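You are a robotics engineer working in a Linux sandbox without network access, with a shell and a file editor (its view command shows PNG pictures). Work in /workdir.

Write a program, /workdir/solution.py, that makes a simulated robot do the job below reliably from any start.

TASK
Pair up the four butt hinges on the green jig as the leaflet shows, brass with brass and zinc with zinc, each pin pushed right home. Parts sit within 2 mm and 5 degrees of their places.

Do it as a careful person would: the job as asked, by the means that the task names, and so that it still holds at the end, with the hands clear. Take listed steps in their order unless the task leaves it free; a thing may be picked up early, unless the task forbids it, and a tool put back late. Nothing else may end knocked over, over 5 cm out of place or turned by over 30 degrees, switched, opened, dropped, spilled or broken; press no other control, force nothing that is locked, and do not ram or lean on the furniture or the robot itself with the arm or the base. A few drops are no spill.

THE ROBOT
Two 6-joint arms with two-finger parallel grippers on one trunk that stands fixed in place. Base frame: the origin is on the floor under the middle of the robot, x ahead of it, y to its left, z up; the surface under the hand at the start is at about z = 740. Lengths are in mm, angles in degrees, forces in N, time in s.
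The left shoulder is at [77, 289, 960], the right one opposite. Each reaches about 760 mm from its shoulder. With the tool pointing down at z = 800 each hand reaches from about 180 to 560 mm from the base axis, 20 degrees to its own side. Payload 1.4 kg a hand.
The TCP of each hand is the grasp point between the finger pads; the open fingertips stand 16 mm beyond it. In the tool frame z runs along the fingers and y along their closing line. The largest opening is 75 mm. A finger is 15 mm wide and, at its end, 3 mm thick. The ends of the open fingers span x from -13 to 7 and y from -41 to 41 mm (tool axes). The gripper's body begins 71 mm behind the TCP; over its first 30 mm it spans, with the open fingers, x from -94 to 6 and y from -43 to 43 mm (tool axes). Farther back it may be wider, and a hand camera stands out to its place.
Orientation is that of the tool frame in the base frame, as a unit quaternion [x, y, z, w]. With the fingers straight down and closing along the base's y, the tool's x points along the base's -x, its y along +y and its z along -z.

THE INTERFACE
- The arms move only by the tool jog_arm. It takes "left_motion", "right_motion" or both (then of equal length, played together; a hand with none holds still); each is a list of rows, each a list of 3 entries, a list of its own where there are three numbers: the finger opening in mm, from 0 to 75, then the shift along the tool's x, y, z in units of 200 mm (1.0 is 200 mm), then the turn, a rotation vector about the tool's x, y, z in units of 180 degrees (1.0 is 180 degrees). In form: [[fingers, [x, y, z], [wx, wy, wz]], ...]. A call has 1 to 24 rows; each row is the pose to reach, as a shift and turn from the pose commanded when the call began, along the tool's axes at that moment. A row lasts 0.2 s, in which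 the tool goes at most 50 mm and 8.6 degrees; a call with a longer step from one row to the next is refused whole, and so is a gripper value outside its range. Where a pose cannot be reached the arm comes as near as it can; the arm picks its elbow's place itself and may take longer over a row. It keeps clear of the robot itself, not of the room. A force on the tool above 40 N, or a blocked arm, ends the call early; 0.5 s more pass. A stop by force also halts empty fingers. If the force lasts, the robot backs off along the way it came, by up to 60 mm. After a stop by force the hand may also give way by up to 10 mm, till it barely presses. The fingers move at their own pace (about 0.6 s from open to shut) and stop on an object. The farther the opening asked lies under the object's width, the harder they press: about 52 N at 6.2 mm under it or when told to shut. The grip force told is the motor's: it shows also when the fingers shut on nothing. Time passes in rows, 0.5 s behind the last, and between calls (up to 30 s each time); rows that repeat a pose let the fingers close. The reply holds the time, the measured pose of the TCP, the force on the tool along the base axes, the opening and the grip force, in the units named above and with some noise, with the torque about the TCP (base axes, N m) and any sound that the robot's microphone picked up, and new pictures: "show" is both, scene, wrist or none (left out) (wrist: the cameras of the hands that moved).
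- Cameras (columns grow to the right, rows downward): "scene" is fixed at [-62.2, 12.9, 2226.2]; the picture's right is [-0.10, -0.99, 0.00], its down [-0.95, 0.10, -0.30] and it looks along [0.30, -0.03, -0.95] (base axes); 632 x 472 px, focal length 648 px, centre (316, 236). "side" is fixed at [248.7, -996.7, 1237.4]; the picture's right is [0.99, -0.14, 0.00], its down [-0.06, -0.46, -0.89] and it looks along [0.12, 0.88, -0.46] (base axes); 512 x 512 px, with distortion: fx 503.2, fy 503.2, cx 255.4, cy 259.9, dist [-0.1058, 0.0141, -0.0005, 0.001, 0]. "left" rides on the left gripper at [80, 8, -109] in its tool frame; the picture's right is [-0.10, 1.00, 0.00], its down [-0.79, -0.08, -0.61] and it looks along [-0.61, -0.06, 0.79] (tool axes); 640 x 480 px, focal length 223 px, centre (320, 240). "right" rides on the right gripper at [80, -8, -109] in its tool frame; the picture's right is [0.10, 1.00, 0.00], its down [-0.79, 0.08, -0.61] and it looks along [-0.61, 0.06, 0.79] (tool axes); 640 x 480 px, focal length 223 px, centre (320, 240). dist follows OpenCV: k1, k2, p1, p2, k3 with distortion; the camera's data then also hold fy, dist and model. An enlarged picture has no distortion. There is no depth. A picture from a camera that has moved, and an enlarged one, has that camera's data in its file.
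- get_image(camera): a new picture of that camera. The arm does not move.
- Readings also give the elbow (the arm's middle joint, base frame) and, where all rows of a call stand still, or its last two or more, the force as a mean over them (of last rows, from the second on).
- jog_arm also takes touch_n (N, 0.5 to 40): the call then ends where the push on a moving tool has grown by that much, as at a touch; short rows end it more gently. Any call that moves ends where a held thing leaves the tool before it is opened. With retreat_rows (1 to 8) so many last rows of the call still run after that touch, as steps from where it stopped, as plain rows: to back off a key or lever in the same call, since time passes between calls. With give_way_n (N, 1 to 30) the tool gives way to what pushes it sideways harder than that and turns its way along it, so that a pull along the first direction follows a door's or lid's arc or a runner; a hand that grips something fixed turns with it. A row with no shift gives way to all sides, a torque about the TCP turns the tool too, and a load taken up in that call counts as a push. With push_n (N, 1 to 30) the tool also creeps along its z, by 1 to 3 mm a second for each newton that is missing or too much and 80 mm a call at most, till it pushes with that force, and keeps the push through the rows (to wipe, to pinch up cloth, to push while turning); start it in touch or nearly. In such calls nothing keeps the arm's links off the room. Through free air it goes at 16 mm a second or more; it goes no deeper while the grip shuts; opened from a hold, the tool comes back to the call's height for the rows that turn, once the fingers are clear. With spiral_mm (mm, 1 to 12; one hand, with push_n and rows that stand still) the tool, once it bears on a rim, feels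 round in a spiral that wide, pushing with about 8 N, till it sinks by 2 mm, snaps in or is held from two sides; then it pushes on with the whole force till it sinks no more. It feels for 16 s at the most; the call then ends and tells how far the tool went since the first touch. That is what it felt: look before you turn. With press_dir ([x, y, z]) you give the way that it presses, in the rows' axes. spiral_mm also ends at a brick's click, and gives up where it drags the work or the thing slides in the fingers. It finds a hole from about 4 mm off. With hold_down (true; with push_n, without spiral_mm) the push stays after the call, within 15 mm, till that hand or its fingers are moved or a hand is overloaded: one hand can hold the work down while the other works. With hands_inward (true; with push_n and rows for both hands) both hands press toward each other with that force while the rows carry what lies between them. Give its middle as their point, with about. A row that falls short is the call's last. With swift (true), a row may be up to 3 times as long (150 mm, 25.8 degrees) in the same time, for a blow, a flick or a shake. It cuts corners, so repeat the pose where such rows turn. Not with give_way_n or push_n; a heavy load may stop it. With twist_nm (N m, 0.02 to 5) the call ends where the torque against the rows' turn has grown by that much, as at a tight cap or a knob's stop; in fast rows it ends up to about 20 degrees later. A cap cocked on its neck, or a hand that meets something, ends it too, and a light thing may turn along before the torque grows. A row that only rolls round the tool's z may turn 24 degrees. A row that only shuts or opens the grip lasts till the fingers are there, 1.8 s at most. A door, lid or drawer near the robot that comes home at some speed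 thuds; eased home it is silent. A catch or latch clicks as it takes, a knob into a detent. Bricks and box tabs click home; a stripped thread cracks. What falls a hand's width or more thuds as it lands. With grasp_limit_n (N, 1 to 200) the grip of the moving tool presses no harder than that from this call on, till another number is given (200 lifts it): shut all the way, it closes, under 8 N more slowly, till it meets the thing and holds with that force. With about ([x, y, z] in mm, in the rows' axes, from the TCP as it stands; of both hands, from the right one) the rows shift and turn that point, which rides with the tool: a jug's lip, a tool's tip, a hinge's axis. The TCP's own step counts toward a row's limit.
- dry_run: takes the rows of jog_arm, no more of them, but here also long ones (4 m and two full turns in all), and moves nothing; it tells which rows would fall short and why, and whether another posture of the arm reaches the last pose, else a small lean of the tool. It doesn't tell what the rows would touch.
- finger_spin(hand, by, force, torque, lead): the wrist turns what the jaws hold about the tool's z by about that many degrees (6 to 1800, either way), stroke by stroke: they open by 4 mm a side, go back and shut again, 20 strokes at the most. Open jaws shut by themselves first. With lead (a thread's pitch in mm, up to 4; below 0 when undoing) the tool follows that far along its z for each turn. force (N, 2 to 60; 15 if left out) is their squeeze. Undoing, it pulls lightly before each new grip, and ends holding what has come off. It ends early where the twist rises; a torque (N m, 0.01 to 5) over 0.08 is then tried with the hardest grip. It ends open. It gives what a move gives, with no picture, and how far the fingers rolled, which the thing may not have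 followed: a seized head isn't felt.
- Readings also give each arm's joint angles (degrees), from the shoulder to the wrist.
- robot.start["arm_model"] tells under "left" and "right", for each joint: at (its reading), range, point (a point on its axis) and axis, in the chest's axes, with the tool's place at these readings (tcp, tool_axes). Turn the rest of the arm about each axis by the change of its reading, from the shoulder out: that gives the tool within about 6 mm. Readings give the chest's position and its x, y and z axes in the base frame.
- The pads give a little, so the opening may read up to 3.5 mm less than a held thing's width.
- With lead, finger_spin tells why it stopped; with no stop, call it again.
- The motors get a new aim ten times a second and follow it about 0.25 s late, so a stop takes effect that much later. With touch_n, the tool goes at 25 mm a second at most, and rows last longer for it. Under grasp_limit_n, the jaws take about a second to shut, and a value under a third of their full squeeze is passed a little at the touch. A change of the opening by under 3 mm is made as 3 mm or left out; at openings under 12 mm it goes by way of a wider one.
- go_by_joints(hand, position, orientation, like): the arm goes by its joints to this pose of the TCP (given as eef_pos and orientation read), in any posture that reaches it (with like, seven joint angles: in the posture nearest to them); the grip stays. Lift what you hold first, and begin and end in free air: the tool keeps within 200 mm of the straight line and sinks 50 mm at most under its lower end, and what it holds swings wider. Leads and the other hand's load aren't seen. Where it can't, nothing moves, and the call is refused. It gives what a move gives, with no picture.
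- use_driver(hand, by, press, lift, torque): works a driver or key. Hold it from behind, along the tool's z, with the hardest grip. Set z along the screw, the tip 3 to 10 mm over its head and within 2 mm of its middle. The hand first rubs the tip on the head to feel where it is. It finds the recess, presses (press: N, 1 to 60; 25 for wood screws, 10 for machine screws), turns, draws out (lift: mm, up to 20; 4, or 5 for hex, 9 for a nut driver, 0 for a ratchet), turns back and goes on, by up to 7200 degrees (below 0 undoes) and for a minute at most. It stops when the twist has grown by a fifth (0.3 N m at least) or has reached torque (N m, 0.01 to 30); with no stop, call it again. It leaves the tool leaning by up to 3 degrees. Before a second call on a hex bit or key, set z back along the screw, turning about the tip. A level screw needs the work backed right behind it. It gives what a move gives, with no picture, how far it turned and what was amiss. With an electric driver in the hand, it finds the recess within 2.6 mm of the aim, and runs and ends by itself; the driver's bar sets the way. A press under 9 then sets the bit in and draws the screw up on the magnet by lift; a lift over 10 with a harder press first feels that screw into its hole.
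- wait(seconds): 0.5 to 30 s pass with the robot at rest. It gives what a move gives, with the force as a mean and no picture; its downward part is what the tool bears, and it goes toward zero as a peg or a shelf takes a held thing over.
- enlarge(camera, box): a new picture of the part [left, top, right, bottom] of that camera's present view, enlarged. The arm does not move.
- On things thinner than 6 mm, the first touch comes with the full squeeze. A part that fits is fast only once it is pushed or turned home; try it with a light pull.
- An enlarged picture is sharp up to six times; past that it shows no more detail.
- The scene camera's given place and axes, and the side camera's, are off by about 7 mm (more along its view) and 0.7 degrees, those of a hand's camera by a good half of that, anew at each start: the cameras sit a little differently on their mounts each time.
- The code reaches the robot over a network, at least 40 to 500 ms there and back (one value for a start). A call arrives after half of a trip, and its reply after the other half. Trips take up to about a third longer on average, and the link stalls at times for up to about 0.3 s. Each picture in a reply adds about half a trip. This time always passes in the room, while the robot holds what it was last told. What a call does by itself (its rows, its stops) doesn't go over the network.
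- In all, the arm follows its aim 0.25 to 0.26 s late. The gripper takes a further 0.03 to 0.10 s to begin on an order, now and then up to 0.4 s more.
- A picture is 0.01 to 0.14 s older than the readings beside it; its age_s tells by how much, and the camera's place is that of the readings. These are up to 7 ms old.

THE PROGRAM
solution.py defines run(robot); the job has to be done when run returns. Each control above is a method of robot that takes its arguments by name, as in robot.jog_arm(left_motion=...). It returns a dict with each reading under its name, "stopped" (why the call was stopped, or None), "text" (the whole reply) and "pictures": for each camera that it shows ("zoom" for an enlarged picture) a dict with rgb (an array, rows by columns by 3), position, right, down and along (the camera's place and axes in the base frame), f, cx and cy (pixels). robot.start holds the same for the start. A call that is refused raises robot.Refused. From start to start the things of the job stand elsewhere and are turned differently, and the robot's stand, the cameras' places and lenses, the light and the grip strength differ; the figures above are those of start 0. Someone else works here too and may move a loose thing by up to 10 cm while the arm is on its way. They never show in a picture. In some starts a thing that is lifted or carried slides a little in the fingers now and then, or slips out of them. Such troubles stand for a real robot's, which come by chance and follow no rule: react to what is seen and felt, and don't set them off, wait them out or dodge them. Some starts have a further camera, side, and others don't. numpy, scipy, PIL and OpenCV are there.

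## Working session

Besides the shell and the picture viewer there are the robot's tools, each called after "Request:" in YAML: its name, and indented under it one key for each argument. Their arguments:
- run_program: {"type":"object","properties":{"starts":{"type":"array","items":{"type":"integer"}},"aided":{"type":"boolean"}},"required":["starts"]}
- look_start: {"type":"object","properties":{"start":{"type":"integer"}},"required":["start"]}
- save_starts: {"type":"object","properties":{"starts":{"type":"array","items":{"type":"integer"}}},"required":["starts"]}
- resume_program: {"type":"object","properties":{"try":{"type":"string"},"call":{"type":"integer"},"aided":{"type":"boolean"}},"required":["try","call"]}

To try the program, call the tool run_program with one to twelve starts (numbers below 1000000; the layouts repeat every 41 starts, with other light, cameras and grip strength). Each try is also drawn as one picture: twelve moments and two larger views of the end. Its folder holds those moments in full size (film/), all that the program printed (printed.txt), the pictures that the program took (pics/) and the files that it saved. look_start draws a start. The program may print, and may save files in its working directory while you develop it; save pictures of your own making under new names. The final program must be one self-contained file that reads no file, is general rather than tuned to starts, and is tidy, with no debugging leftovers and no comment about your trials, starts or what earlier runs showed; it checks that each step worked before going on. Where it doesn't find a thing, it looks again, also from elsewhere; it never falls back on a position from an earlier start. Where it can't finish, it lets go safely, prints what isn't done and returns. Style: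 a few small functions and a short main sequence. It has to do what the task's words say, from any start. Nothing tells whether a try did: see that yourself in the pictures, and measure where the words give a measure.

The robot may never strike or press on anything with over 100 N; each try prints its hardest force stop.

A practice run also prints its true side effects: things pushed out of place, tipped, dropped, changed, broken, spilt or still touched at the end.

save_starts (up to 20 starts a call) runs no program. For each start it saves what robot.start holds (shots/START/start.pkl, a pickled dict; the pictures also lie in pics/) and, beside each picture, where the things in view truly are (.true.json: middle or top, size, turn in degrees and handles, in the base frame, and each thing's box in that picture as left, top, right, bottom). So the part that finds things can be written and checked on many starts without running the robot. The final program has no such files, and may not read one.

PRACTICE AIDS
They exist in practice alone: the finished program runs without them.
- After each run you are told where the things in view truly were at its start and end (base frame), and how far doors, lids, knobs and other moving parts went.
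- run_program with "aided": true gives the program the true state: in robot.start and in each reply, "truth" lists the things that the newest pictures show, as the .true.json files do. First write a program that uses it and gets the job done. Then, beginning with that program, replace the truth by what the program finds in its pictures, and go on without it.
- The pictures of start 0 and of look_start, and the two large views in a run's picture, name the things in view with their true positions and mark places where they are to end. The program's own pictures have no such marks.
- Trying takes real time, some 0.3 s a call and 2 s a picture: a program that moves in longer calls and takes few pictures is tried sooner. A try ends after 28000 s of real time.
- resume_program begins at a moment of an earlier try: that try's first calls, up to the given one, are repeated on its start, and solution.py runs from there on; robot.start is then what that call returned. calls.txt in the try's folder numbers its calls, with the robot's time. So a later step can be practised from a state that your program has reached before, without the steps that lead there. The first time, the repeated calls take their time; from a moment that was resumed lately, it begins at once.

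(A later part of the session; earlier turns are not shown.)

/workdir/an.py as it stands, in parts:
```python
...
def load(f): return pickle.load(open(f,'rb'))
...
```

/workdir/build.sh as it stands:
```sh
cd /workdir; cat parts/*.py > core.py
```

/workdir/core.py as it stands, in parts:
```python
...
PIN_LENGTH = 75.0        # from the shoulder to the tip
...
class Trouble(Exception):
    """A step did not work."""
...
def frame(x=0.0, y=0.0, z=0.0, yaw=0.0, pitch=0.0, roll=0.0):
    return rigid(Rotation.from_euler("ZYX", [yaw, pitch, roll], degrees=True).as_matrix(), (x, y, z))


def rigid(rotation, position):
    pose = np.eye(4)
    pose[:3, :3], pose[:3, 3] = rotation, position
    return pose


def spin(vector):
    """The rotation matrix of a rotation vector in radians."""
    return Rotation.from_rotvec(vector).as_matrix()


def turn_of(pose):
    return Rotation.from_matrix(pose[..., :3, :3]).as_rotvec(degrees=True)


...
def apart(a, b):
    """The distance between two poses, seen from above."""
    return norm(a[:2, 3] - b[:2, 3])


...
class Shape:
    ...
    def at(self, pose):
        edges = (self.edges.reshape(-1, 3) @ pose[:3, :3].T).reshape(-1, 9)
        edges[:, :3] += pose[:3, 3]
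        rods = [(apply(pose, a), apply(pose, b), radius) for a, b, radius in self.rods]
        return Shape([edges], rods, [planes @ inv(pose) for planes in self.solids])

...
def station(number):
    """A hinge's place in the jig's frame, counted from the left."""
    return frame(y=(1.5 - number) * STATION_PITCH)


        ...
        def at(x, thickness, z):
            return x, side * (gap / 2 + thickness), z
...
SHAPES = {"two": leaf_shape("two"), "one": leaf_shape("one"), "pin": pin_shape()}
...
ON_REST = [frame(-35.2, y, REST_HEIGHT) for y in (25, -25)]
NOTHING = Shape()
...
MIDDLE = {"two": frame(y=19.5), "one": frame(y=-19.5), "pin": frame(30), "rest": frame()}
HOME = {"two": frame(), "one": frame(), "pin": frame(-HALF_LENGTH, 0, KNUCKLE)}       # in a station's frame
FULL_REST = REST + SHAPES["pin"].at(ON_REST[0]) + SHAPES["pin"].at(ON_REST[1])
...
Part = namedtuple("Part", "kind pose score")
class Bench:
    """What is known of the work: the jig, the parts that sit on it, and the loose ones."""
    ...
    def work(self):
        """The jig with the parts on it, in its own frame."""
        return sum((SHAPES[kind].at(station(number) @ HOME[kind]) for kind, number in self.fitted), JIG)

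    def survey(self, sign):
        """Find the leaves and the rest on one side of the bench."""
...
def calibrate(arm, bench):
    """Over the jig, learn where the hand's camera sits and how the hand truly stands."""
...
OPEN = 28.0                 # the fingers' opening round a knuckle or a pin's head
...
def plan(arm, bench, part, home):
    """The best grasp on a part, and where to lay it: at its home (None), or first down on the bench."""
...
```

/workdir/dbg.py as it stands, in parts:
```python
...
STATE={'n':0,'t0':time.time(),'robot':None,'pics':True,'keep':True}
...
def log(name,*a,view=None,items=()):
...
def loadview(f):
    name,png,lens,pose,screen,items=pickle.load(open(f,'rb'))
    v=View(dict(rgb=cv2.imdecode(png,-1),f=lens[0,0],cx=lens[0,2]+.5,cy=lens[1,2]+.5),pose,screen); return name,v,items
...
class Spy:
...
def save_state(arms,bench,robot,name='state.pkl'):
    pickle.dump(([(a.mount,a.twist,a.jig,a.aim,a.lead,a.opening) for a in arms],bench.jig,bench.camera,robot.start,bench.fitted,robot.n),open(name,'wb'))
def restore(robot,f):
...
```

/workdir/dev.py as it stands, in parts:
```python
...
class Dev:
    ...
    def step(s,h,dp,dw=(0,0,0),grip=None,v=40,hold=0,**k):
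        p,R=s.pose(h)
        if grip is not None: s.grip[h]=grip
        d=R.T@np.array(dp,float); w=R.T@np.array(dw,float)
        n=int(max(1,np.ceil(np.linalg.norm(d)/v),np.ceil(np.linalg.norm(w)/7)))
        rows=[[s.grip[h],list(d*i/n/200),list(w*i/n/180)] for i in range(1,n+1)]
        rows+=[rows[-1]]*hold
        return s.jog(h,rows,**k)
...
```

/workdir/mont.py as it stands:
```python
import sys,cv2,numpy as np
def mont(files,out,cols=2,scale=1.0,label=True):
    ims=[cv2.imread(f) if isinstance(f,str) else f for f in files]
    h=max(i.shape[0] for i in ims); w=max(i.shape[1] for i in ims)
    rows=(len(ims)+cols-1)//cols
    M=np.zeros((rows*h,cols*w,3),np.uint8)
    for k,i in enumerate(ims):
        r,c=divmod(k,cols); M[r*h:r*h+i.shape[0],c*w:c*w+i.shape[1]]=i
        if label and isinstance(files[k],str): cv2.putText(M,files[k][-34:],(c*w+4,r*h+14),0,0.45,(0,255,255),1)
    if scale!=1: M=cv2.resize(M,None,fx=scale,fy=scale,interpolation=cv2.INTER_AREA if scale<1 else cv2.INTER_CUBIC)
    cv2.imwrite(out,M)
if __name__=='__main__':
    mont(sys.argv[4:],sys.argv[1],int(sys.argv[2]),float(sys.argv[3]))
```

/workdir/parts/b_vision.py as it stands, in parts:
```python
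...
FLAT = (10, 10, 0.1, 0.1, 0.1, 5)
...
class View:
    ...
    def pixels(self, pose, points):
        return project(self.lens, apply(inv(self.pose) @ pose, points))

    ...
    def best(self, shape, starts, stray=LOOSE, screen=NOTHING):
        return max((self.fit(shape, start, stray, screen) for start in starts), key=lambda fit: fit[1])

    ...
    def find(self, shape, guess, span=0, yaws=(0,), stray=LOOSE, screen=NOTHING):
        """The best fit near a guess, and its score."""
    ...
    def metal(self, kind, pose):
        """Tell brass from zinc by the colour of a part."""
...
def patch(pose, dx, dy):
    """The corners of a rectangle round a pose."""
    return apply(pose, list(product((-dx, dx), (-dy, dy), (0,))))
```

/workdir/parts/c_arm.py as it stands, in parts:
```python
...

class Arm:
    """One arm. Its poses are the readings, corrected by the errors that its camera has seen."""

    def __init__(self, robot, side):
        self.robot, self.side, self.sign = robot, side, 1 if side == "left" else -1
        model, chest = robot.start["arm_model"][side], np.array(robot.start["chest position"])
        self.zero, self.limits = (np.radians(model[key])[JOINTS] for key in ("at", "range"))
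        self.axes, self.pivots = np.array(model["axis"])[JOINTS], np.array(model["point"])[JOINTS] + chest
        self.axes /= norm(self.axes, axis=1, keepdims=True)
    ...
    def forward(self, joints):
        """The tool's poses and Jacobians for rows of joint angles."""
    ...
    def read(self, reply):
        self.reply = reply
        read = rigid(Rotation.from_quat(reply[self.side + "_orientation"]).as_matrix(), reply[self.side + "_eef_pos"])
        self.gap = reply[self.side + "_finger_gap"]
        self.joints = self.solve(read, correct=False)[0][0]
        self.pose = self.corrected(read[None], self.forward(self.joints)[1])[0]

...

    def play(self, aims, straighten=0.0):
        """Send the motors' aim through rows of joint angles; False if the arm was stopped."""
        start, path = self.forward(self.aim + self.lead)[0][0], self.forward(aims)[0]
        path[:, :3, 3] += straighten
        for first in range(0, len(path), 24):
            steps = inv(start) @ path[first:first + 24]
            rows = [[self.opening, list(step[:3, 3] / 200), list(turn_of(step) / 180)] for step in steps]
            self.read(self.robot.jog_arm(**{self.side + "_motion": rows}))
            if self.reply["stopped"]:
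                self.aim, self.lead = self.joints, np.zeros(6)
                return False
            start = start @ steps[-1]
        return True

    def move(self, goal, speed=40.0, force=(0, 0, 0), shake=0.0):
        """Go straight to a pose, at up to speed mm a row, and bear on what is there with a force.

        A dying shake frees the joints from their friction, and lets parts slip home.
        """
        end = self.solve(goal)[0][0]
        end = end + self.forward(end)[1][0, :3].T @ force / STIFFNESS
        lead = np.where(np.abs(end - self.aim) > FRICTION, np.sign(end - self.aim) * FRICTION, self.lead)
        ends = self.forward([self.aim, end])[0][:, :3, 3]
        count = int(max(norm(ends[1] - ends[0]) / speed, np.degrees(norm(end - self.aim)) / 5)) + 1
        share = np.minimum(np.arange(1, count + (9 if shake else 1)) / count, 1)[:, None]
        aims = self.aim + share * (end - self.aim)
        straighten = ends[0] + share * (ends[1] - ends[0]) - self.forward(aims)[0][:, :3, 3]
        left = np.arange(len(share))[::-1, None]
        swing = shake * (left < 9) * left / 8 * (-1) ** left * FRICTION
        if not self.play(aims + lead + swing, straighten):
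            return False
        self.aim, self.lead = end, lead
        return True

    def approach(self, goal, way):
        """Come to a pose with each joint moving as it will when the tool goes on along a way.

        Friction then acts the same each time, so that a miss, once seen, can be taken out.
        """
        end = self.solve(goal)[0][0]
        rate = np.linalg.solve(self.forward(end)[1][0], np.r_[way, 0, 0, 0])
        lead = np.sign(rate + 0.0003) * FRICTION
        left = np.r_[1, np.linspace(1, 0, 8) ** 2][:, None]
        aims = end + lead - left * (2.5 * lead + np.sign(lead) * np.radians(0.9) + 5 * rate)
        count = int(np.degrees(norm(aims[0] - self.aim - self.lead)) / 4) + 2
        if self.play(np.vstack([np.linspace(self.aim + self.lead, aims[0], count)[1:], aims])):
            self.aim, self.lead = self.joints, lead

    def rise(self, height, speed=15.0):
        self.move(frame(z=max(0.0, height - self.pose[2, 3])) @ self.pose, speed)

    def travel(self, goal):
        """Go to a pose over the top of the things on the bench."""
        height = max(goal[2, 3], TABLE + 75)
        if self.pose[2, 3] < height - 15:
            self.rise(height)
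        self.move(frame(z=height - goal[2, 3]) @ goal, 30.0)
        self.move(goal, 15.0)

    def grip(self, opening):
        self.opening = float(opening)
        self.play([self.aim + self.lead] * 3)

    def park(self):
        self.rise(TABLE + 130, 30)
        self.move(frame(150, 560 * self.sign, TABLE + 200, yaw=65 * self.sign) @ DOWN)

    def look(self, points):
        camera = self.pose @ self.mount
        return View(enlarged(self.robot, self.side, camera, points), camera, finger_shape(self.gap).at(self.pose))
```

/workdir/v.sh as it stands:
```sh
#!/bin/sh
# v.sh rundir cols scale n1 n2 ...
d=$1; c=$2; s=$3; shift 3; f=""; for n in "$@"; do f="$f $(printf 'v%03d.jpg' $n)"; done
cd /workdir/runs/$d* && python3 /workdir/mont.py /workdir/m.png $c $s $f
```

View /workdir/start0/pics/000_side.png

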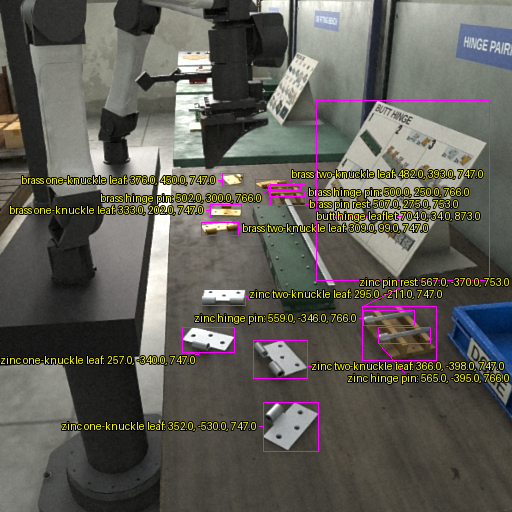

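```bash
cd /workdir && ls runs && ls runs/015* && cat runs/015*/out.txt && python3 -c "
import json
d=json.load(open('shots/0/pics/000_scene.true.json'))
for t in d['things']: print(t)
"; tail -30 runs/015*/calls.txt | cut -c1-200
```

```text
002_start0
003_start0
004_start0
005_start0
006_start0
006_start1
006_start2
007_start0
008_start0
008_start1
008_start10
008_start11
008_start2
008_start3
008_start4
008_start5
008_start6
008_start7
008_start8
008_start9
009_start0
010_start0
011_start0
012_start0
013_start4
013_start9
014_start0
014_start9
015_start0
calls.txt
film
film.png
out.txt
pics
printed.txt
solution.py
v001.jpg
v001.pkl
v002.jpg
v002.pkl
v003.jpg
v003.pkl
v004.jpg
v004.pkl
v005.jpg
v005.pkl
v006.jpg
v006.pkl
v007.jpg
v007.pkl
v008.jpg
v008.pkl
v009.jpg
v009.pkl
v010.jpg
v010.pkl
v011.jpg
v011.pkl
v012.jpg
v012.pkl
v013.jpg
v013.pkl
v014.jpg
v014.pkl
v015.jpg
v015.pkl
v016.jpg
v016.pkl
v017.jpg
v017.pkl
v018.jpg
v018.pkl
v019.jpg
v019.pkl
v020.jpg
v020.pkl
v021.jpg
v021.pkl
v022.jpg
v022.pkl
v023.jpg
v023.pkl
v024.jpg
v024.pkl
v025.jpg
v025.pkl
v026.jpg
v026.pkl
v027.jpg
v027.pkl
   0 c1 survey  [rest (507.9 274.6 740.0|y-2.6 p-0.0 r0.0) 0.65]
   0 c2 rest #1 (508.1 274.7 740.0|y-2.9 p-0.4 r0.2) 0.64
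   0 c2 parts  [(473.7 301.4 765.9|y-2.9 p-0.4 r0.2) 0.71 brass] [(471.2 251.2 765.7|y-2.8 p-0.4 r0.2) 0.75 brass]
   0 c2 plan  [0.00 (-12.6 0.0 11.5|y180.0 p15.0 r180.0) None]
 689 c5 locate #2 (470.7 250.8 764.8|y-3.0 p-0.6 r0.2) 0.83
 692 c7 locate #3 (470.8 250.8 764.2|y-2.9 p-0.2 r0.2) 0.83
 694 c8 down  (-2.1 2.2 -2.4|y-0.6 p-0.1 r-0.3)
 696 c9 gripped  12.70 (-1.3 2.6 -1.2|y-0.6 p0.0 r-0.4)
 698 c11 held #4 (-0.0 -0.0 -2.4|y-0.2 p-0.3 r0.0) 0.87
 705 c15 held #5 (-0.3 0.0 0.3|y0.1 p-0.2 r-0.0) 0.79
 705 c15 observe #6 (-81.0 4.7 3.9|y-1.0 p3.6 r0.0) 0.76 (435.5 -50.3 771.6|y1.0 p-3.7 r0.2)
 708 c17 held #7 (0.4 -0.0 -0.4|y-0.0 p0.1 r0.0) 0.81
 708 c17 observe #8 (-80.9 1.2 0.2|y0.1 p-0.5 r-0.4) 0.71 (438.2 -51.2 769.6|y1.0 p-3.4 r0.4)
 712 c19 held #9 (-0.2 0.0 0.2|y0.0 p0.1 r0.0) 0.83
 712 c19 observe #10 (-80.0 -0.6 -0.4|y0.3 p0.4 r0.6) 0.68 (438.1 -50.8 769.8|y0.8 p-3.3 r0.2)
 714 c21 held #11 (0.2 -0.0 -0.1|y0.1 p-0.3 r0.0) 0.79
 714 c21 observe #12 (-65.7 1.7 -2.8|y-0.6 p-3.0 r0.2) 0.59 (440.1 -51.1 767.5|y1.3 p-0.4 r0.3)
 717 c23 held #13 (0.3 -0.0 -0.2|y0.1 p-0.2 r0.0) 0.69
 717 c23 observe #14 (-45.8 -1.3 0.4|y1.3 p-0.7 r0.2) 0.65 (438.1 -51.3 767.3|y0.1 p0.1 r0.0)
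 717 c23 push  -45 0 [-5.30 1.90 -0.90]
 720 c25 held #15 (0.3 -0.0 -0.2|y-0.1 p-0.1 r-0.0) 0.64
 720 c25 observe #16 (-26.7 -0.1 0.6|y0.1 p0.0 r-0.4) 0.64 (437.5 -51.1 768.2|y-0.0 p-0.1 r-0.1)
 720 c25 push  -25 0 [-3.50 2.20 0.00]
 723 c27 held #17 (-1.9 0.1 1.4|y-0.0 p0.3 r0.0) 0.55
 723 c27 observe #18 (-18.2 0.0 2.2|y-0.0 p1.5 r-0.4) 0.60 (437.4 -50.7 767.4|y-0.1 p-0.1 r0.3)
 723 c27 push  -10 0 [-4.70 1.50 -0.10]
 726 c29 held #19 (-0.1 0.4 0.2|y1.4 p-0.1 r-0.0) 0.54
 726 c29 observe #20 (-3.0 0.2 1.7|y1.3 p0.7 r-0.3) 0.67 (437.7 -50.9 767.6|y0.0 p-0.2 r0.1)
 726 c29 push  0 0 [-2.70 1.60 -1.10]
 729 c31 held #21 (-2.9 -0.2 3.7|y-1.3 p-3.4 r0.0) 0.48
 729 c31 observe #22 (-4.7 0.3 4.8|y-0.3 p-2.9 r-0.0) 0.65 (439.9 -50.1 768.1|y0.2 p-0.3 r0.2)
 729 c31 push  0 5 [-8.30 -0.10 -0.10]
 732 c33 held #23 (-0.3 0.1 0.4|y0.1 p-2.6 r0.0) 0.52
 732 c33 observe #24 (-4.2 0.1 6.5|y0.4 p-2.0 r0.6) 0.61 (441.3 -49.6 768.7|y0.3 p-0.5 r-0.0)
 732 c33 push  0 10 [-10.90 -0.50 0.80]
   STOP stopped in row 17 (left hand): the arm was blocked (hand on something outside); the commanded pose is now the measured one
 738 c35 held #25 (2.6 -0.2 -4.1|y-0.4 p-0.2 r-0.0) 0.51
 738 c35 observe #26 (-8.0 -0.2 2.8|y0.5 p2.5 r-0.5) 0.60 (434.7 -49.8 766.7|y-0.1 p0.4 r0.6)
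 738 c35 push  0 20 [-2.40 0.00 -1.50]
 750 c41 end #27
real 732.2621121406555
{'name': 'brass two-knuckle leaf', 'centre': [309.0, 99.0, 747.0], 'size': [53.0, 76.0, 14.0], 'yaw': -77.0, 'tilt': 0, 'foot_top_z': [740.0, 754.0], 'box': [247, 260, 278, 297]}
{'name': 'brass one-knuckle leaf', 'centre': [333.0, 202.0, 747.0], 'size': [53.0, 76.0, 14.0], 'yaw': -99.0, 'tilt': 0, 'foot_top_z': [740.0, 754.0], 'box': [206, 258, 231, 290]}
{'name': 'brass hinge pin', 'centre': [502.0, 300.0, 766.0], 'size': [14.0, 14.0, 91.0], 'yaw': -93.0, 'tilt': 90, 'foot_top_z': [759.0, 773.0], 'box': [168, 188, 174, 225]}
{'name': 'brass two-knuckle leaf', 'centre': [482.0, 393.0, 747.0], 'size': [53.0, 76.0, 14.0], 'yaw': -71.0, 'tilt': 0, 'foot_top_z': [740.0, 754.0], 'box': [120, 203, 150, 240]}
{'name': 'brass one-knuckle leaf', 'centre': [376.0, 450.0, 747.0], 'size': [53.0, 76.0, 14.0], 'yaw': -166.0, 'tilt': 0, 'foot_top_z': [740.0, 754.0], 'box': [95, 254, 130, 282]}
{'name': 'brass hinge pin', 'centre': [500.0, 250.0, 766.0], 'size': [14.0, 14.0, 91.0], 'yaw': -93.0, 'tilt': 90, 'foot_top_z': [759.0, 773.0], 'box': [189, 187, 194, 219]}
{'name': 'zinc two-knuckle leaf', 'centre': [295.0, -211.0, 747.0], 'size': [53.0, 76.0, 14.0], 'yaw': -99.0, 'tilt': 0, 'foot_top_z': [740.0, 754.0], 'box': [382, 255, 406, 288]}
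{'name': 'zinc one-knuckle leaf', 'centre': [257.0, -340.0, 747.0], 'size': [53.0, 76.0, 14.0], 'yaw': 61.0, 'tilt': 0, 'foot_top_z': [740.0, 754.0], 'box': [435, 263, 462, 298]}
{'name': 'zinc hinge pin', 'centre': [559.0, -346.0, 766.0], 'size': [14.0, 14.0, 91.0], 'yaw': -82.0, 'tilt': 90, 'foot_top_z': [759.0, 773.0], 'box': [428, 143, 443, 177]}
{'name': 'zinc two-knuckle leaf', 'centre': [366.0, -398.0, 747.0], 'size': [53.0, 76.0, 14.0], 'yaw': -161.0, 'tilt': 0, 'foot_top_z': [740.0, 754.0], 'box': [465, 220, 487, 242]}
{'name': 'zinc one-knuckle leaf', 'centre': [352.0, -530.0, 747.0], 'size': [53.0, 76.0, 14.0], 'yaw': -44.0, 'tilt': 0, 'foot_top_z': [740.0, 754.0], 'box': [506, 218, 541, 248]}
{'name': 'zinc hinge pin', 'centre': [565.0, -395.0, 766.0], 'size': [14.0, 14.0, 91.0], 'yaw': -82.0, 'tilt': 90, 'foot_top_z': [759.0, 773.0], 'box': [448, 139, 462, 173]}
{'name': 'brass pin rest', 'centre': [507.0, 275.0, 753.0], 'size': [100.0, 80.0, 26.0], 'yaw': -93.0, 'tilt': 0, 'foot_top_z': [740.0, 766.0], 'box': [161, 190, 204, 224]}
{'name': 'butt hinge leaflet', 'centre': [704.0, 34.0, 873.0], 'size': [420.0, 193.0, 265.0], 'yaw': -82.0, 'tilt': 0, 'foot_top_z': [740.0, 1005.0], 'box': [168, 27, 366, 177]}
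{'name': 'zinc pin rest', 'centre': [567.0, -370.0, 753.0], 'size': [100.0, 80.0, 26.0], 'yaw': -82.0, 'tilt': 0, 'foot_top_z': [740.0, 766.0], 'box': [418, 140, 466, 177]}
325 701.0 s jog_arm
326 702.0 s jog_arm
327 704.7 s jog_arm
328 704.8 s enlarge
329 708.5 s jog_arm
330 708.6 s enlarge
331 712.0 s jog_arm
332 712.1 s enlarge
333 714.4 s jog_arm
334 714.5 s enlarge
335 717.4 s jog_arm
336 717.6 s enlarge
337 720.0 s jog_arm
338 720.1 s enlarge
339 723.2 s jog_arm
340 723.4 s enlarge
341 726.3 s jog_arm
342 726.4 s enlarge
343 729.2 s jog_arm
344 729.4 s enlarge
345 732.3 s jog_arm
346 732.4 s enlarge
347 738.5 s jog_arm
348 738.6 s enlarge
349 741.1 s jog_arm
350 742.5 s jog_arm
351 744.2 s jog_arm
352 745.2 s jog_arm
353 750.4 s jog_arm
354 750.5 s enlarge
```

```bash
cd /workdir && sh v.sh 015 3 0.8 6 10 12 14 20 27
```

```text
(no output)
```

View /workdir/m.png

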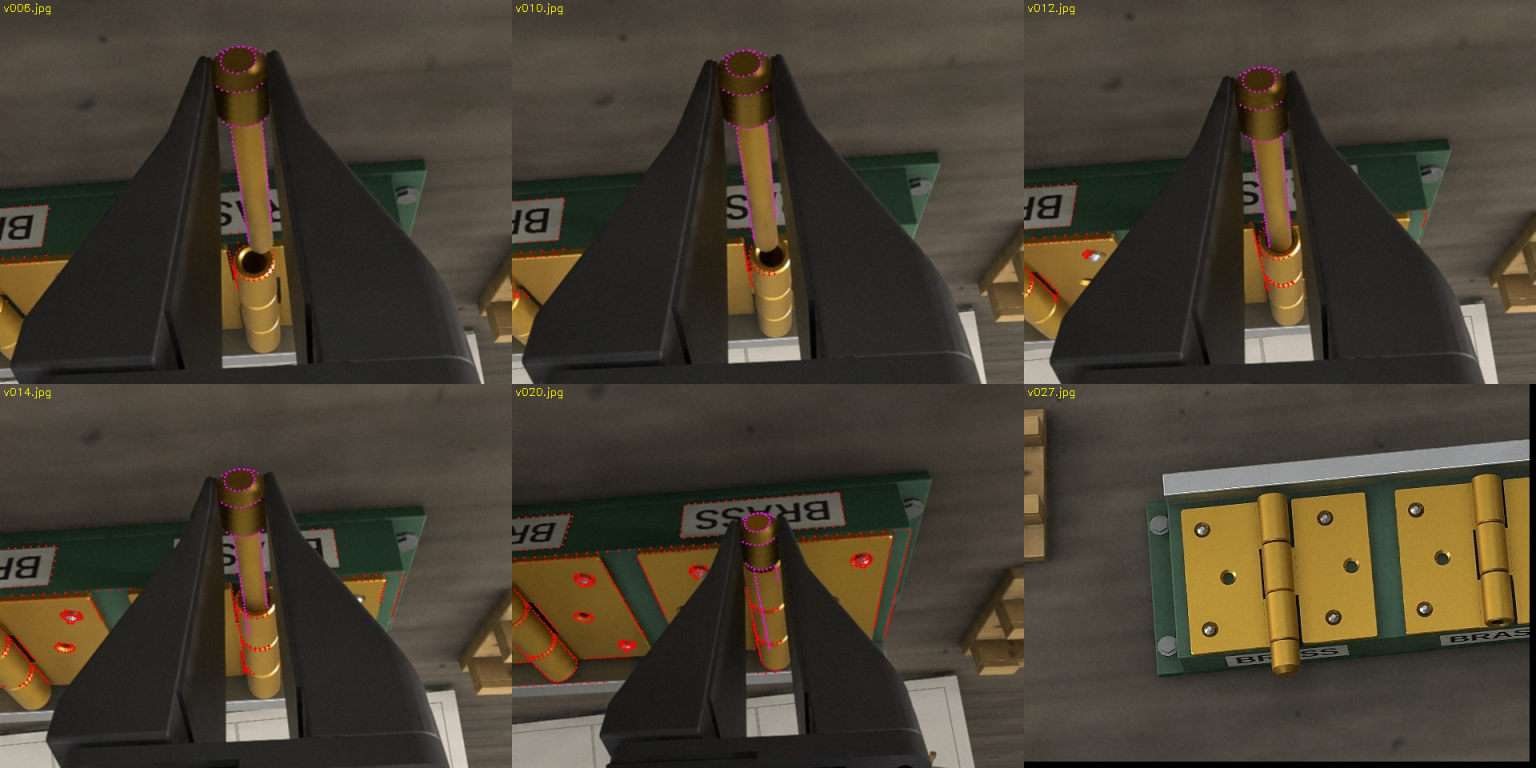

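```bash
cd /workdir && cat > z.py <<'E'
from dbg import *
from mont import mont
ims=[]
for n in (17,19,21,23,25):
    name,v,items=loadview('runs/015_start0/v%03d.pkl'%n)
    c=v.pixels(items[0][1],[(0,0,0)])[0].astype(int)
    im=v.rgb[max(0,c[1]-70):c[1]+70,c[0]-50:c[0]+50,::-1]
    im=(255*(im/255.)**.6).astype(np.uint8)
    ims.append(cv2.resize(im,None,fx=3,fy=3,interpolation=cv2.INTER_CUBIC))
mont(ims,'m.png',5,1.0)
E
python3 z.py; cat runs/015_start0/printed.txt | tail -5 | cut -c1-600
```

```text
(no output)
```

View /workdir/m.png

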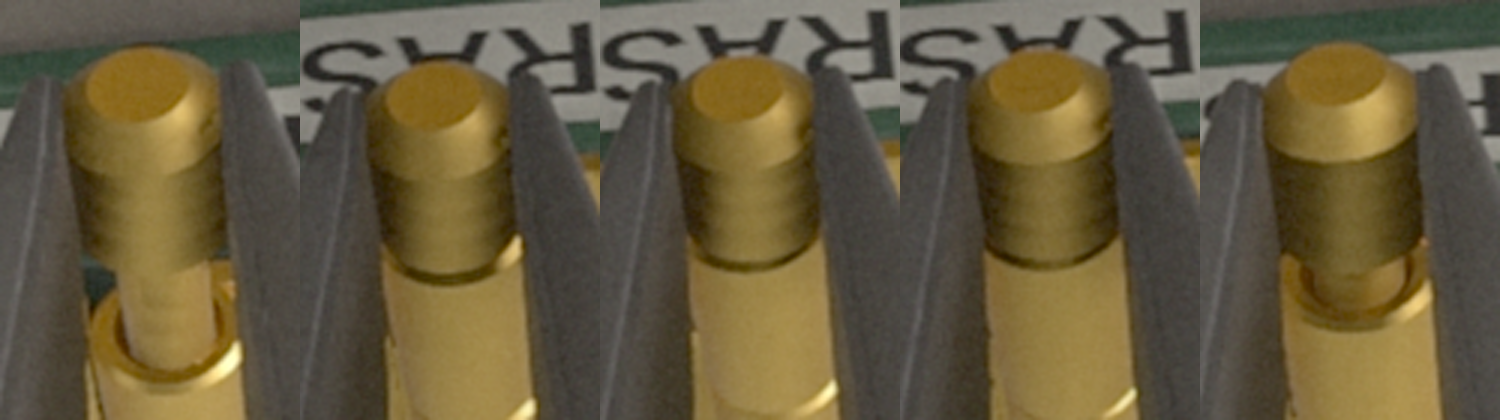

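```bash
cd /workdir
python3 - <<'E'
import re
s=open('parts/c_arm.py').read()
old=s[s.index('    def play('):s.index('    def move(')]
new='''    def play(self, aims, straighten=0.0):
        """Send the motors' aim through rows of joint angles; False if the arm was stopped."""
        path, goals = [self.forward(self.aim + self.lead)[0][0]], self.forward(aims)[0]
        goals[:, :3, 3] += straighten
        for goal in goals:
            path += between(path[-1], goal)
        for first in range(0, len(path) - 1, 24):
            steps = inv(path[first]) @ path[first + 1:first + 25]
            rows = [[self.opening, list(step[:3, 3] / 200), list(turn_of(step) / 180)] for step in steps]
            self.read(self.robot.jog_arm(**{self.side + "_motion": rows}))
            if self.reply["stopped"]:
                self.aim, self.lead = self.joints, np.zeros(6)
                return False
        return True

'''
s=s.replace(old,new)
old=s[s.index('        count = int(np.degrees(norm(aims[0]'):s.index('    def rise(')]
new='''        if self.play(np.vstack([(self.aim + self.lead + aims[0]) / 2, aims])):
            self.aim, self.lead = self.joints, lead

'''
s=s.replace(old,new)
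s=s.replace('''class Arm:''','''def between(a, b):
    """The poses that lead from a to b, in steps that are short enough for a row."""
    shift, turn = (inv(a) @ b)[:3, 3], np.radians(turn_of(inv(a) @ b))
    count = int(max(norm(shift) / 45, np.degrees(norm(turn)) / 8)) + 1
    return [a @ rigid(spin(share * turn), share * shift) for share in np.arange(1, count + 1) / count]


class Arm:''')
s=s.replace('''    def park(self):''','''    def holds(self):
        return self.opening == 0 and 2 < self.gap < 18

    def park(self):''')
open('parts/c_arm.py','w').write(s)
E
cat > parts/e_job.py <<'E'


# ---------------------------------------------------------------- handling the parts

# For each part: where it waits before its home, which point has to hit, and how far that may be off.
ENTRY = {"two": (frame(z=10), frame(y=36), (1.1, 1.1, 3, 2, 2, 1.2)),
         "one": (frame(z=18), frame(), (0.7, 1.1, 3, 2, 2, 1.2)),
         "pin": (frame(-PIN_LENGTH - 4), frame(PIN_LENGTH), (3, 1.2, 1.2, 180, 1.5, 1.5))}
SEATED = (1.2, 1.2, 1.5, 3, 3, 1.5)
METALS = ("brass", "brass", "zinc", "zinc")
NAMES = {"two": "two-knuckle leaf", "one": "one-knuckle leaf", "pin": "pin"}


def locate(arm, kind, guess, span):
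    """Find a loose part with the hand's camera."""
    view = arm.look(patch(guess @ MIDDLE[kind], 42 + span, 32 + span))
    pose, score = view.find(SHAPES[kind], guess, span, (-6, -3, 0, 3, 6))
    log("locate", pose, score, view=view, items=[(SHAPES[kind], pose)])
    if score < 0.45:
        raise Trouble("it is not where it was")
    return pose


def pick(arm, part, hold):
    """Take a part with this grasp and lift it; return its pose in the hand."""
    arm.opening = OPEN
    arm.travel(frame(z=45) @ part.pose @ hold)
    pose = locate(arm, part.kind, part.pose, 22)
    arm.approach(frame(z=18) @ pose @ hold, (0, 0, -1))
    pose = locate(arm, part.kind, pose, 6)
    arm.move(pose @ hold, 4.0, force=(0, 0, 0 if part.kind == "pin" else -0.7))
    log("down", inv(pose @ hold) @ arm.pose)
    arm.grip(0)
    log("gripped", arm.gap, inv(pose @ hold) @ arm.pose)
    arm.taken = arm.pose
    arm.move(frame(z=55) @ pose @ hold, 8.0)
    return in_hand(arm, part.kind, inv(hold))


def in_hand(arm, kind, held, view=None):
    """The pose of the held part in the hand."""
    if not arm.holds():
        raise Trouble("it is not in the fingers")
    guess = arm.pose @ held
    view = view or arm.look(patch(guess @ MIDDLE[kind], 50, 40))
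    pose, score = view.find(SHAPES[kind], guess, 5, (-3, 0, 3))
    log("held", inv(guess) @ pose, score, view=view, items=[(SHAPES[kind], pose)])
    if score < 0.35:
        raise Trouble("it does not sit right in the fingers")
    return inv(arm.pose) @ pose


def look_at_station(arm, kind, number):
    spot = arm.jig @ station(number)
    area = patch(spot @ frame(y=-40 * arm.sign), 55, 110) if kind == "pin" else patch(spot, 55, 85)
    return arm.look(np.vstack([area, patch(arm.pose @ frame(z=10), 20, 20)]))


def find_home(arm, bench, view, kind, number, pose, span=0):
    """Find the jig in a view that shows a part at this pose; return the part's home."""
    screen = SHAPES[kind].at(pose)
    jig, score = view.find(bench.work(), arm.jig, span, screen=screen)
    log("home", inv(jig @ station(number) @ HOME[kind]) @ pose, score, jig, view=view, items=[(bench.work(), jig, screen), (SHAPES[kind], pose)])
    if score < 0.3:
        raise Trouble("the hand does not see the jig")
    arm.jig = jig
    return jig @ station(number) @ HOME[kind]


def observe(arm, bench, kind, number, held, span=0):
    """From one picture: the part's home, and its pose in the hand."""
    view = look_at_station(arm, kind, number)
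    held = in_hand(arm, kind, held, view)
    return find_home(arm, bench, view, kind, number, arm.pose @ held, span), held


def inspect(arm, bench, kind, number):
    """From above a station: a part's home, and where the part lies that was left there."""
    view, guess = look_at_station(arm, kind, number), arm.jig @ station(number) @ HOME[kind]
    home = find_home(arm, bench, view, kind, number, guess, 6)
    if kind == "pin":
        screen = bench.work().at(arm.jig)
        pose, score = view.best(SHAPES[kind], [home @ frame(-x) for x in range(0, 72, 3)], AXIAL, screen)
    else:
        screen = NOTHING
        pose, score = view.find(SHAPES[kind], home, 8, (-6, -3, 0, 3, 6))
    log("inspect", inv(home) @ pose, score, view=view, items=[(SHAPES[kind], pose, screen)])
    if score < 0.35:
        raise Trouble("it is not at its station")
    return home, pose


def offset(a, b):
    """How far one pose of a part lies from another: mm along, and degrees about, its axes."""
    return np.abs(np.r_[(inv(a) @ b)[:3, 3], turn_of(inv(a) @ b)])


def steer(arm, bench, kind, number, held):
    """Bring the held part, by sight, to just before the place where it has to slip in."""
    before, nose, allowed = ENTRY[kind]
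    home, way = arm.jig @ station(number) @ HOME[kind], -before[:3, 3] / norm(before[:3, 3])
    for room in (7, 0, 0, 0, 0, 0, 0):
        arm.approach(home @ before @ frame(*-room * way) @ inv(held), way)
        home, held = observe(arm, bench, kind, number, held, 10)
        if not room and (offset(home @ before @ nose, arm.pose @ held @ nose) < allowed).all():
            break
    return home, held


def let_go(arm):
    arm.grip(OPEN - 4)
    arm.move(frame(z=45) @ arm.pose, 10.0)


def lay_down(arm, kind, held, pose):
    arm.travel(frame(z=30) @ pose @ inv(held))
    arm.move(pose @ inv(in_hand(arm, kind, held)), 4.0, force=(0, 0, -3.0))
    let_go(arm)


def seat_leaf(arm, bench, kind, number, held):
    """Lower a leaf onto its pegs."""
    arm.travel(arm.jig @ station(number) @ frame(z=35) @ inv(held))
    for _ in range(4):
        home, held = steer(arm, bench, kind, number, held)
        arm.move(home @ inv(held), 3.0, force=(0, 0, -1.5))
        home, held = observe(arm, bench, kind, number, held)
        if (offset(home, arm.pose @ held) < SEATED).all():
            break
        arm.move(home @ frame(z=20) @ inv(held), 4.0)
    else:
        raise Trouble("it does not go onto its pegs")
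    let_go(arm)
    if not (offset(*inspect(arm, bench, kind, number)) < SEATED).all():
        raise Trouble("it does not lie flat on its pegs")


def seat_pin(arm, bench, kind, number, held):
    """Start a pin in its bore and push it home."""
    started = frame(13 - PIN_LENGTH)
    arm.travel(arm.jig @ station(number) @ HOME[kind] @ frame(-PIN_LENGTH - 25) @ inv(held))
    for _ in range(4):
        home, held = steer(arm, bench, kind, number, held)
        arm.move(home @ started @ inv(held), 3.0)
        home, held = observe(arm, bench, kind, number, held)
        if (offset(home @ started @ ENTRY[kind][1], arm.pose @ held @ ENTRY[kind][1])[:3] < (8, 3.5, 3.5)).all():
            return push_home(arm, bench, number, held)
        arm.move(home @ frame(-PIN_LENGTH - 10) @ inv(held), 5.0)
    raise Trouble("it does not find the bore")


def push_home(arm, bench, number, held):
    home = arm.jig @ station(number) @ HOME["pin"]
    for depth in (-42, -20):
        arm.move(home @ frame(depth) @ inv(held), 4.0, force=(0, 0, -0.5))
        home = find_home(arm, bench, look_at_station(arm, "pin", number), "pin", number, arm.pose @ held)
    for force in (6, 8, 10):
        for push in (force, 2):
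            arm.move(home @ inv(held), 4.0, force=(push, 0, -0.5))
            log("push", inv(home) @ arm.pose @ held, arm.reply[arm.side + "_contact_force"])
        let_go(arm)
        home, pose = inspect(arm, bench, "pin", number)
        if offset(home, pose)[0] < 0.7:
            return
        arm.approach(frame(z=15) @ pose @ inv(held), (0, 0, -1))
        arm.move(pose @ inv(held), 4.0)
        arm.grip(0)
    let_go(arm)
    raise Trouble("it does not go right home")


def choose(bench, arm, kind, metal):
    view = bench.survey(arm.sign)
    log("survey", *[(part.kind, part.pose, round(part.score, 2)) for part in bench.loose], view=view, items=[(SHAPES.get(part.kind, FULL_REST), part.pose) for part in bench.loose])
    if kind == "pin":
        parts = []
        for rest in (part for part in bench.loose if part.kind == "rest"):
            view = bench.look(rest.pose, 70, 70)
            pose, score = view.find(FULL_REST, rest.pose, 16, (-3, 0, 3, 177, 180, 183), FLAT)
            log("rest", pose, score, view=view, items=[(FULL_REST, pose)])
            parts += [Part(kind, *view.find(SHAPES[kind], pose @ seat, stray=FLAT)) for seat in ON_REST if score > 0.4]
    else:
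        parts = [part for part in bench.loose if part.kind == kind]
    log("parts", *[(part.pose, part.score, view.metal(kind, part.pose)) for part in parts])
    parts = [part for part in parts if part.score > 0.5 and view.metal(kind, part.pose) == metal]
    if not parts:
        raise Trouble("it is not in sight")
    return min(parts, key=lambda part: apart(part.pose, bench.jig))


def fetch(arm, bench, part, home):
    """Take a part so that it can go to its home, if need be by way of a better place on the bench."""
    for _ in range(3):
        hold, lay = plan(arm, bench, part, home)
        held = pick(arm, part, hold)
        if lay is None:
            return held
        lay_down(arm, part.kind, held, lay)
        bench.loose = [other for other in bench.loose if other is not part]
        part = part._replace(pose=lay)
    raise Trouble("there is no good way to grasp it")


def withdraw(arm):
    """Put back what the hand still holds, and take the hand out of the way."""
    if arm.holds():
        arm.travel(frame(z=15) @ arm.taken)
        arm.move(arm.taken, 4.0, force=(0, 0, -1.0))
    if arm.opening == 0:
        let_go(arm)
    arm.park()


def fit_part(arm, bench, kind, number):
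    """Bring one part to its place on the jig, trying again where a step does not work."""
    for _ in range(4):
        try:
            log("=====", kind, number)
            part = choose(bench, arm, kind, METALS[number])
            held = fetch(arm, bench, part, arm.jig @ station(number) @ HOME[kind])
            (seat_pin if kind == "pin" else seat_leaf)(arm, bench, kind, number, held)
            return bench.fitted.add((kind, number))
        except Trouble as trouble:
            print(f"station {number + 1}, {METALS[number]} {NAMES[kind]}: {trouble}")
        finally:
            withdraw(arm)


def prepare(robot):
    """Clear the view, find the jig, and let each hand learn its own errors."""
    arms = [Arm(robot, "left"), Arm(robot, "right")]
    for arm in arms:
        arm.park()
    bench = Bench(robot)
    for arm in arms:
        calibrate(arm, bench)
    shift = frame(*((arms[0].jig + arms[1].jig) / 2 - bench.jig)[:3, 3])
    bench.jig, bench.camera = shift @ bench.jig, shift @ bench.camera
    return arms, bench


def run(robot):
    try:
        arms, bench = prepare(robot)
    except Trouble as trouble:
        return print(f"Nothing is done: {trouble}")
    stations = [0, 1, 2, 3]
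    for kind in ("two", "one", "pin"):
        for number in stations:
            fit_part(arms[number // 2], bench, kind, number)
            log("state", arms, bench)
        stations = [number for number in stations if (kind, number) in bench.fitted]
    for kind, number in product(NAMES, range(4)):
        if (kind, number) not in bench.fitted:
            print(f"Not done: the {METALS[number]} {NAMES[kind]} of station {number + 1}")
E
sed -i 's/^SHIFTED = .*/&\nAXIAL = (10, 0.2, 0.2, 0.1, 0.1, 0.1)/' parts/b_vision.py
python3 - <<'E'
s=open('/workdir/dbg.py').read()
s=s.replace("""    tag=''
""","""    tag=''
    if name=='state':
        r=STATE['robot']; save_state(*a,r,'state%d.pkl'%r.n); return
""")
open('/workdir/dbg.py','w').write(s)
E
sh build.sh && cat > solution.py <<'E'
import sys,pickle; sys.path.insert(0,'/workdir')
from dbg import *
def run(robot):
    robot=Spy(robot)
    arms,bench=restore(robot,'/workdir/runs/014_start0/state.pkl')
    for n in range(4):
        fit_part(arms[n//2],bench,'pin',n)
    v=bench.look(bench.jig,80,230); log('end',view=v)
    print('real',time.time()-STATE['t0'])
E
python3 -c "import dbg"
```

```text
(no output)
```

Request:
resume_program:
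  try: "014_start0"
  call: 313

```text
start 0: the program ran to its end; ended at 1034 s after 175 calls; force stops 0; side effects: none; picture: runs/016_start0/film.png
truly, at the start (base frame, mm): brass two-knuckle leaf middle [309.0, 99.0, 747.0], turned -77.0 degrees; brass one-knuckle leaf middle [333.0, 202.0, 747.0], turned -99.0 degrees; brass hinge pin middle [502.0, 300.0, 766.0], turned -93.0 degrees; brass two-knuckle leaf middle [482.0, 393.0, 747.0], turned -71.0 degrees; brass one-knuckle leaf middle [376.0, 450.0, 747.0], turned -166.0 degrees; brass hinge pin middle [500.0, 250.0, 766.0], turned -93.0 degrees; zinc two-knuckle leaf middle [295.0, -211.0, 747.0], turned -99.0 degrees; zinc one-knuckle leaf middle [257.0, -340.0, 747.0], turned 61.0 degrees; zinc hinge pin middle [559.0, -346.0, 766.0], turned -82.0 degrees; zinc two-knuckle leaf middle [366.0, -398.0, 747.0], turned -161.0 degrees; zinc one-knuckle leaf middle [352.0, -530.0, 747.0], turned -44.0 degrees; zinc hinge pin middle [565.0, -395.0, 766.0], turned -82.0 degrees; brass pin rest middle [507.0, 275.0, 753.0], turned -93.0 degrees; butt hinge leaflet middle [704.0, 34.0, 873.0], turned -82.0 degrees; zinc pin rest middle [567.0, -370.0, 753.0], turned -82.0 degrees
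truly, at the end (base frame, mm): brass two-knuckle leaf middle [435.0, 128.0, 777.0], turned -89.0 degrees; brass one-knuckle leaf middle [435.0, 90.0, 777.0], turned -90.0 degrees; brass hinge pin middle [427.0, 3.0, 777.0], turned -89.0 degrees; brass two-knuckle leaf middle [435.0, 22.0, 777.0], turned -89.0 degrees; brass one-knuckle leaf middle [435.0, -16.0, 777.0], turned -90.0 degrees; brass hinge pin middle [427.0, 109.0, 777.0], turned -90.0 degrees; zinc two-knuckle leaf middle [435.0, -84.0, 777.0], turned -89.0 degrees; zinc one-knuckle leaf middle [435.0, -123.0, 777.0], turned -90.0 degrees; zinc hinge pin middle [427.0, -103.0, 777.0], turned -90.0 degrees; zinc two-knuckle leaf middle [435.0, -190.0, 777.0], turned -89.0 degrees; zinc one-knuckle leaf middle [435.0, -229.0, 777.0], turned -90.0 degrees; zinc hinge pin middle [560.0, -395.0, 766.0], turned -83.0 degrees
```

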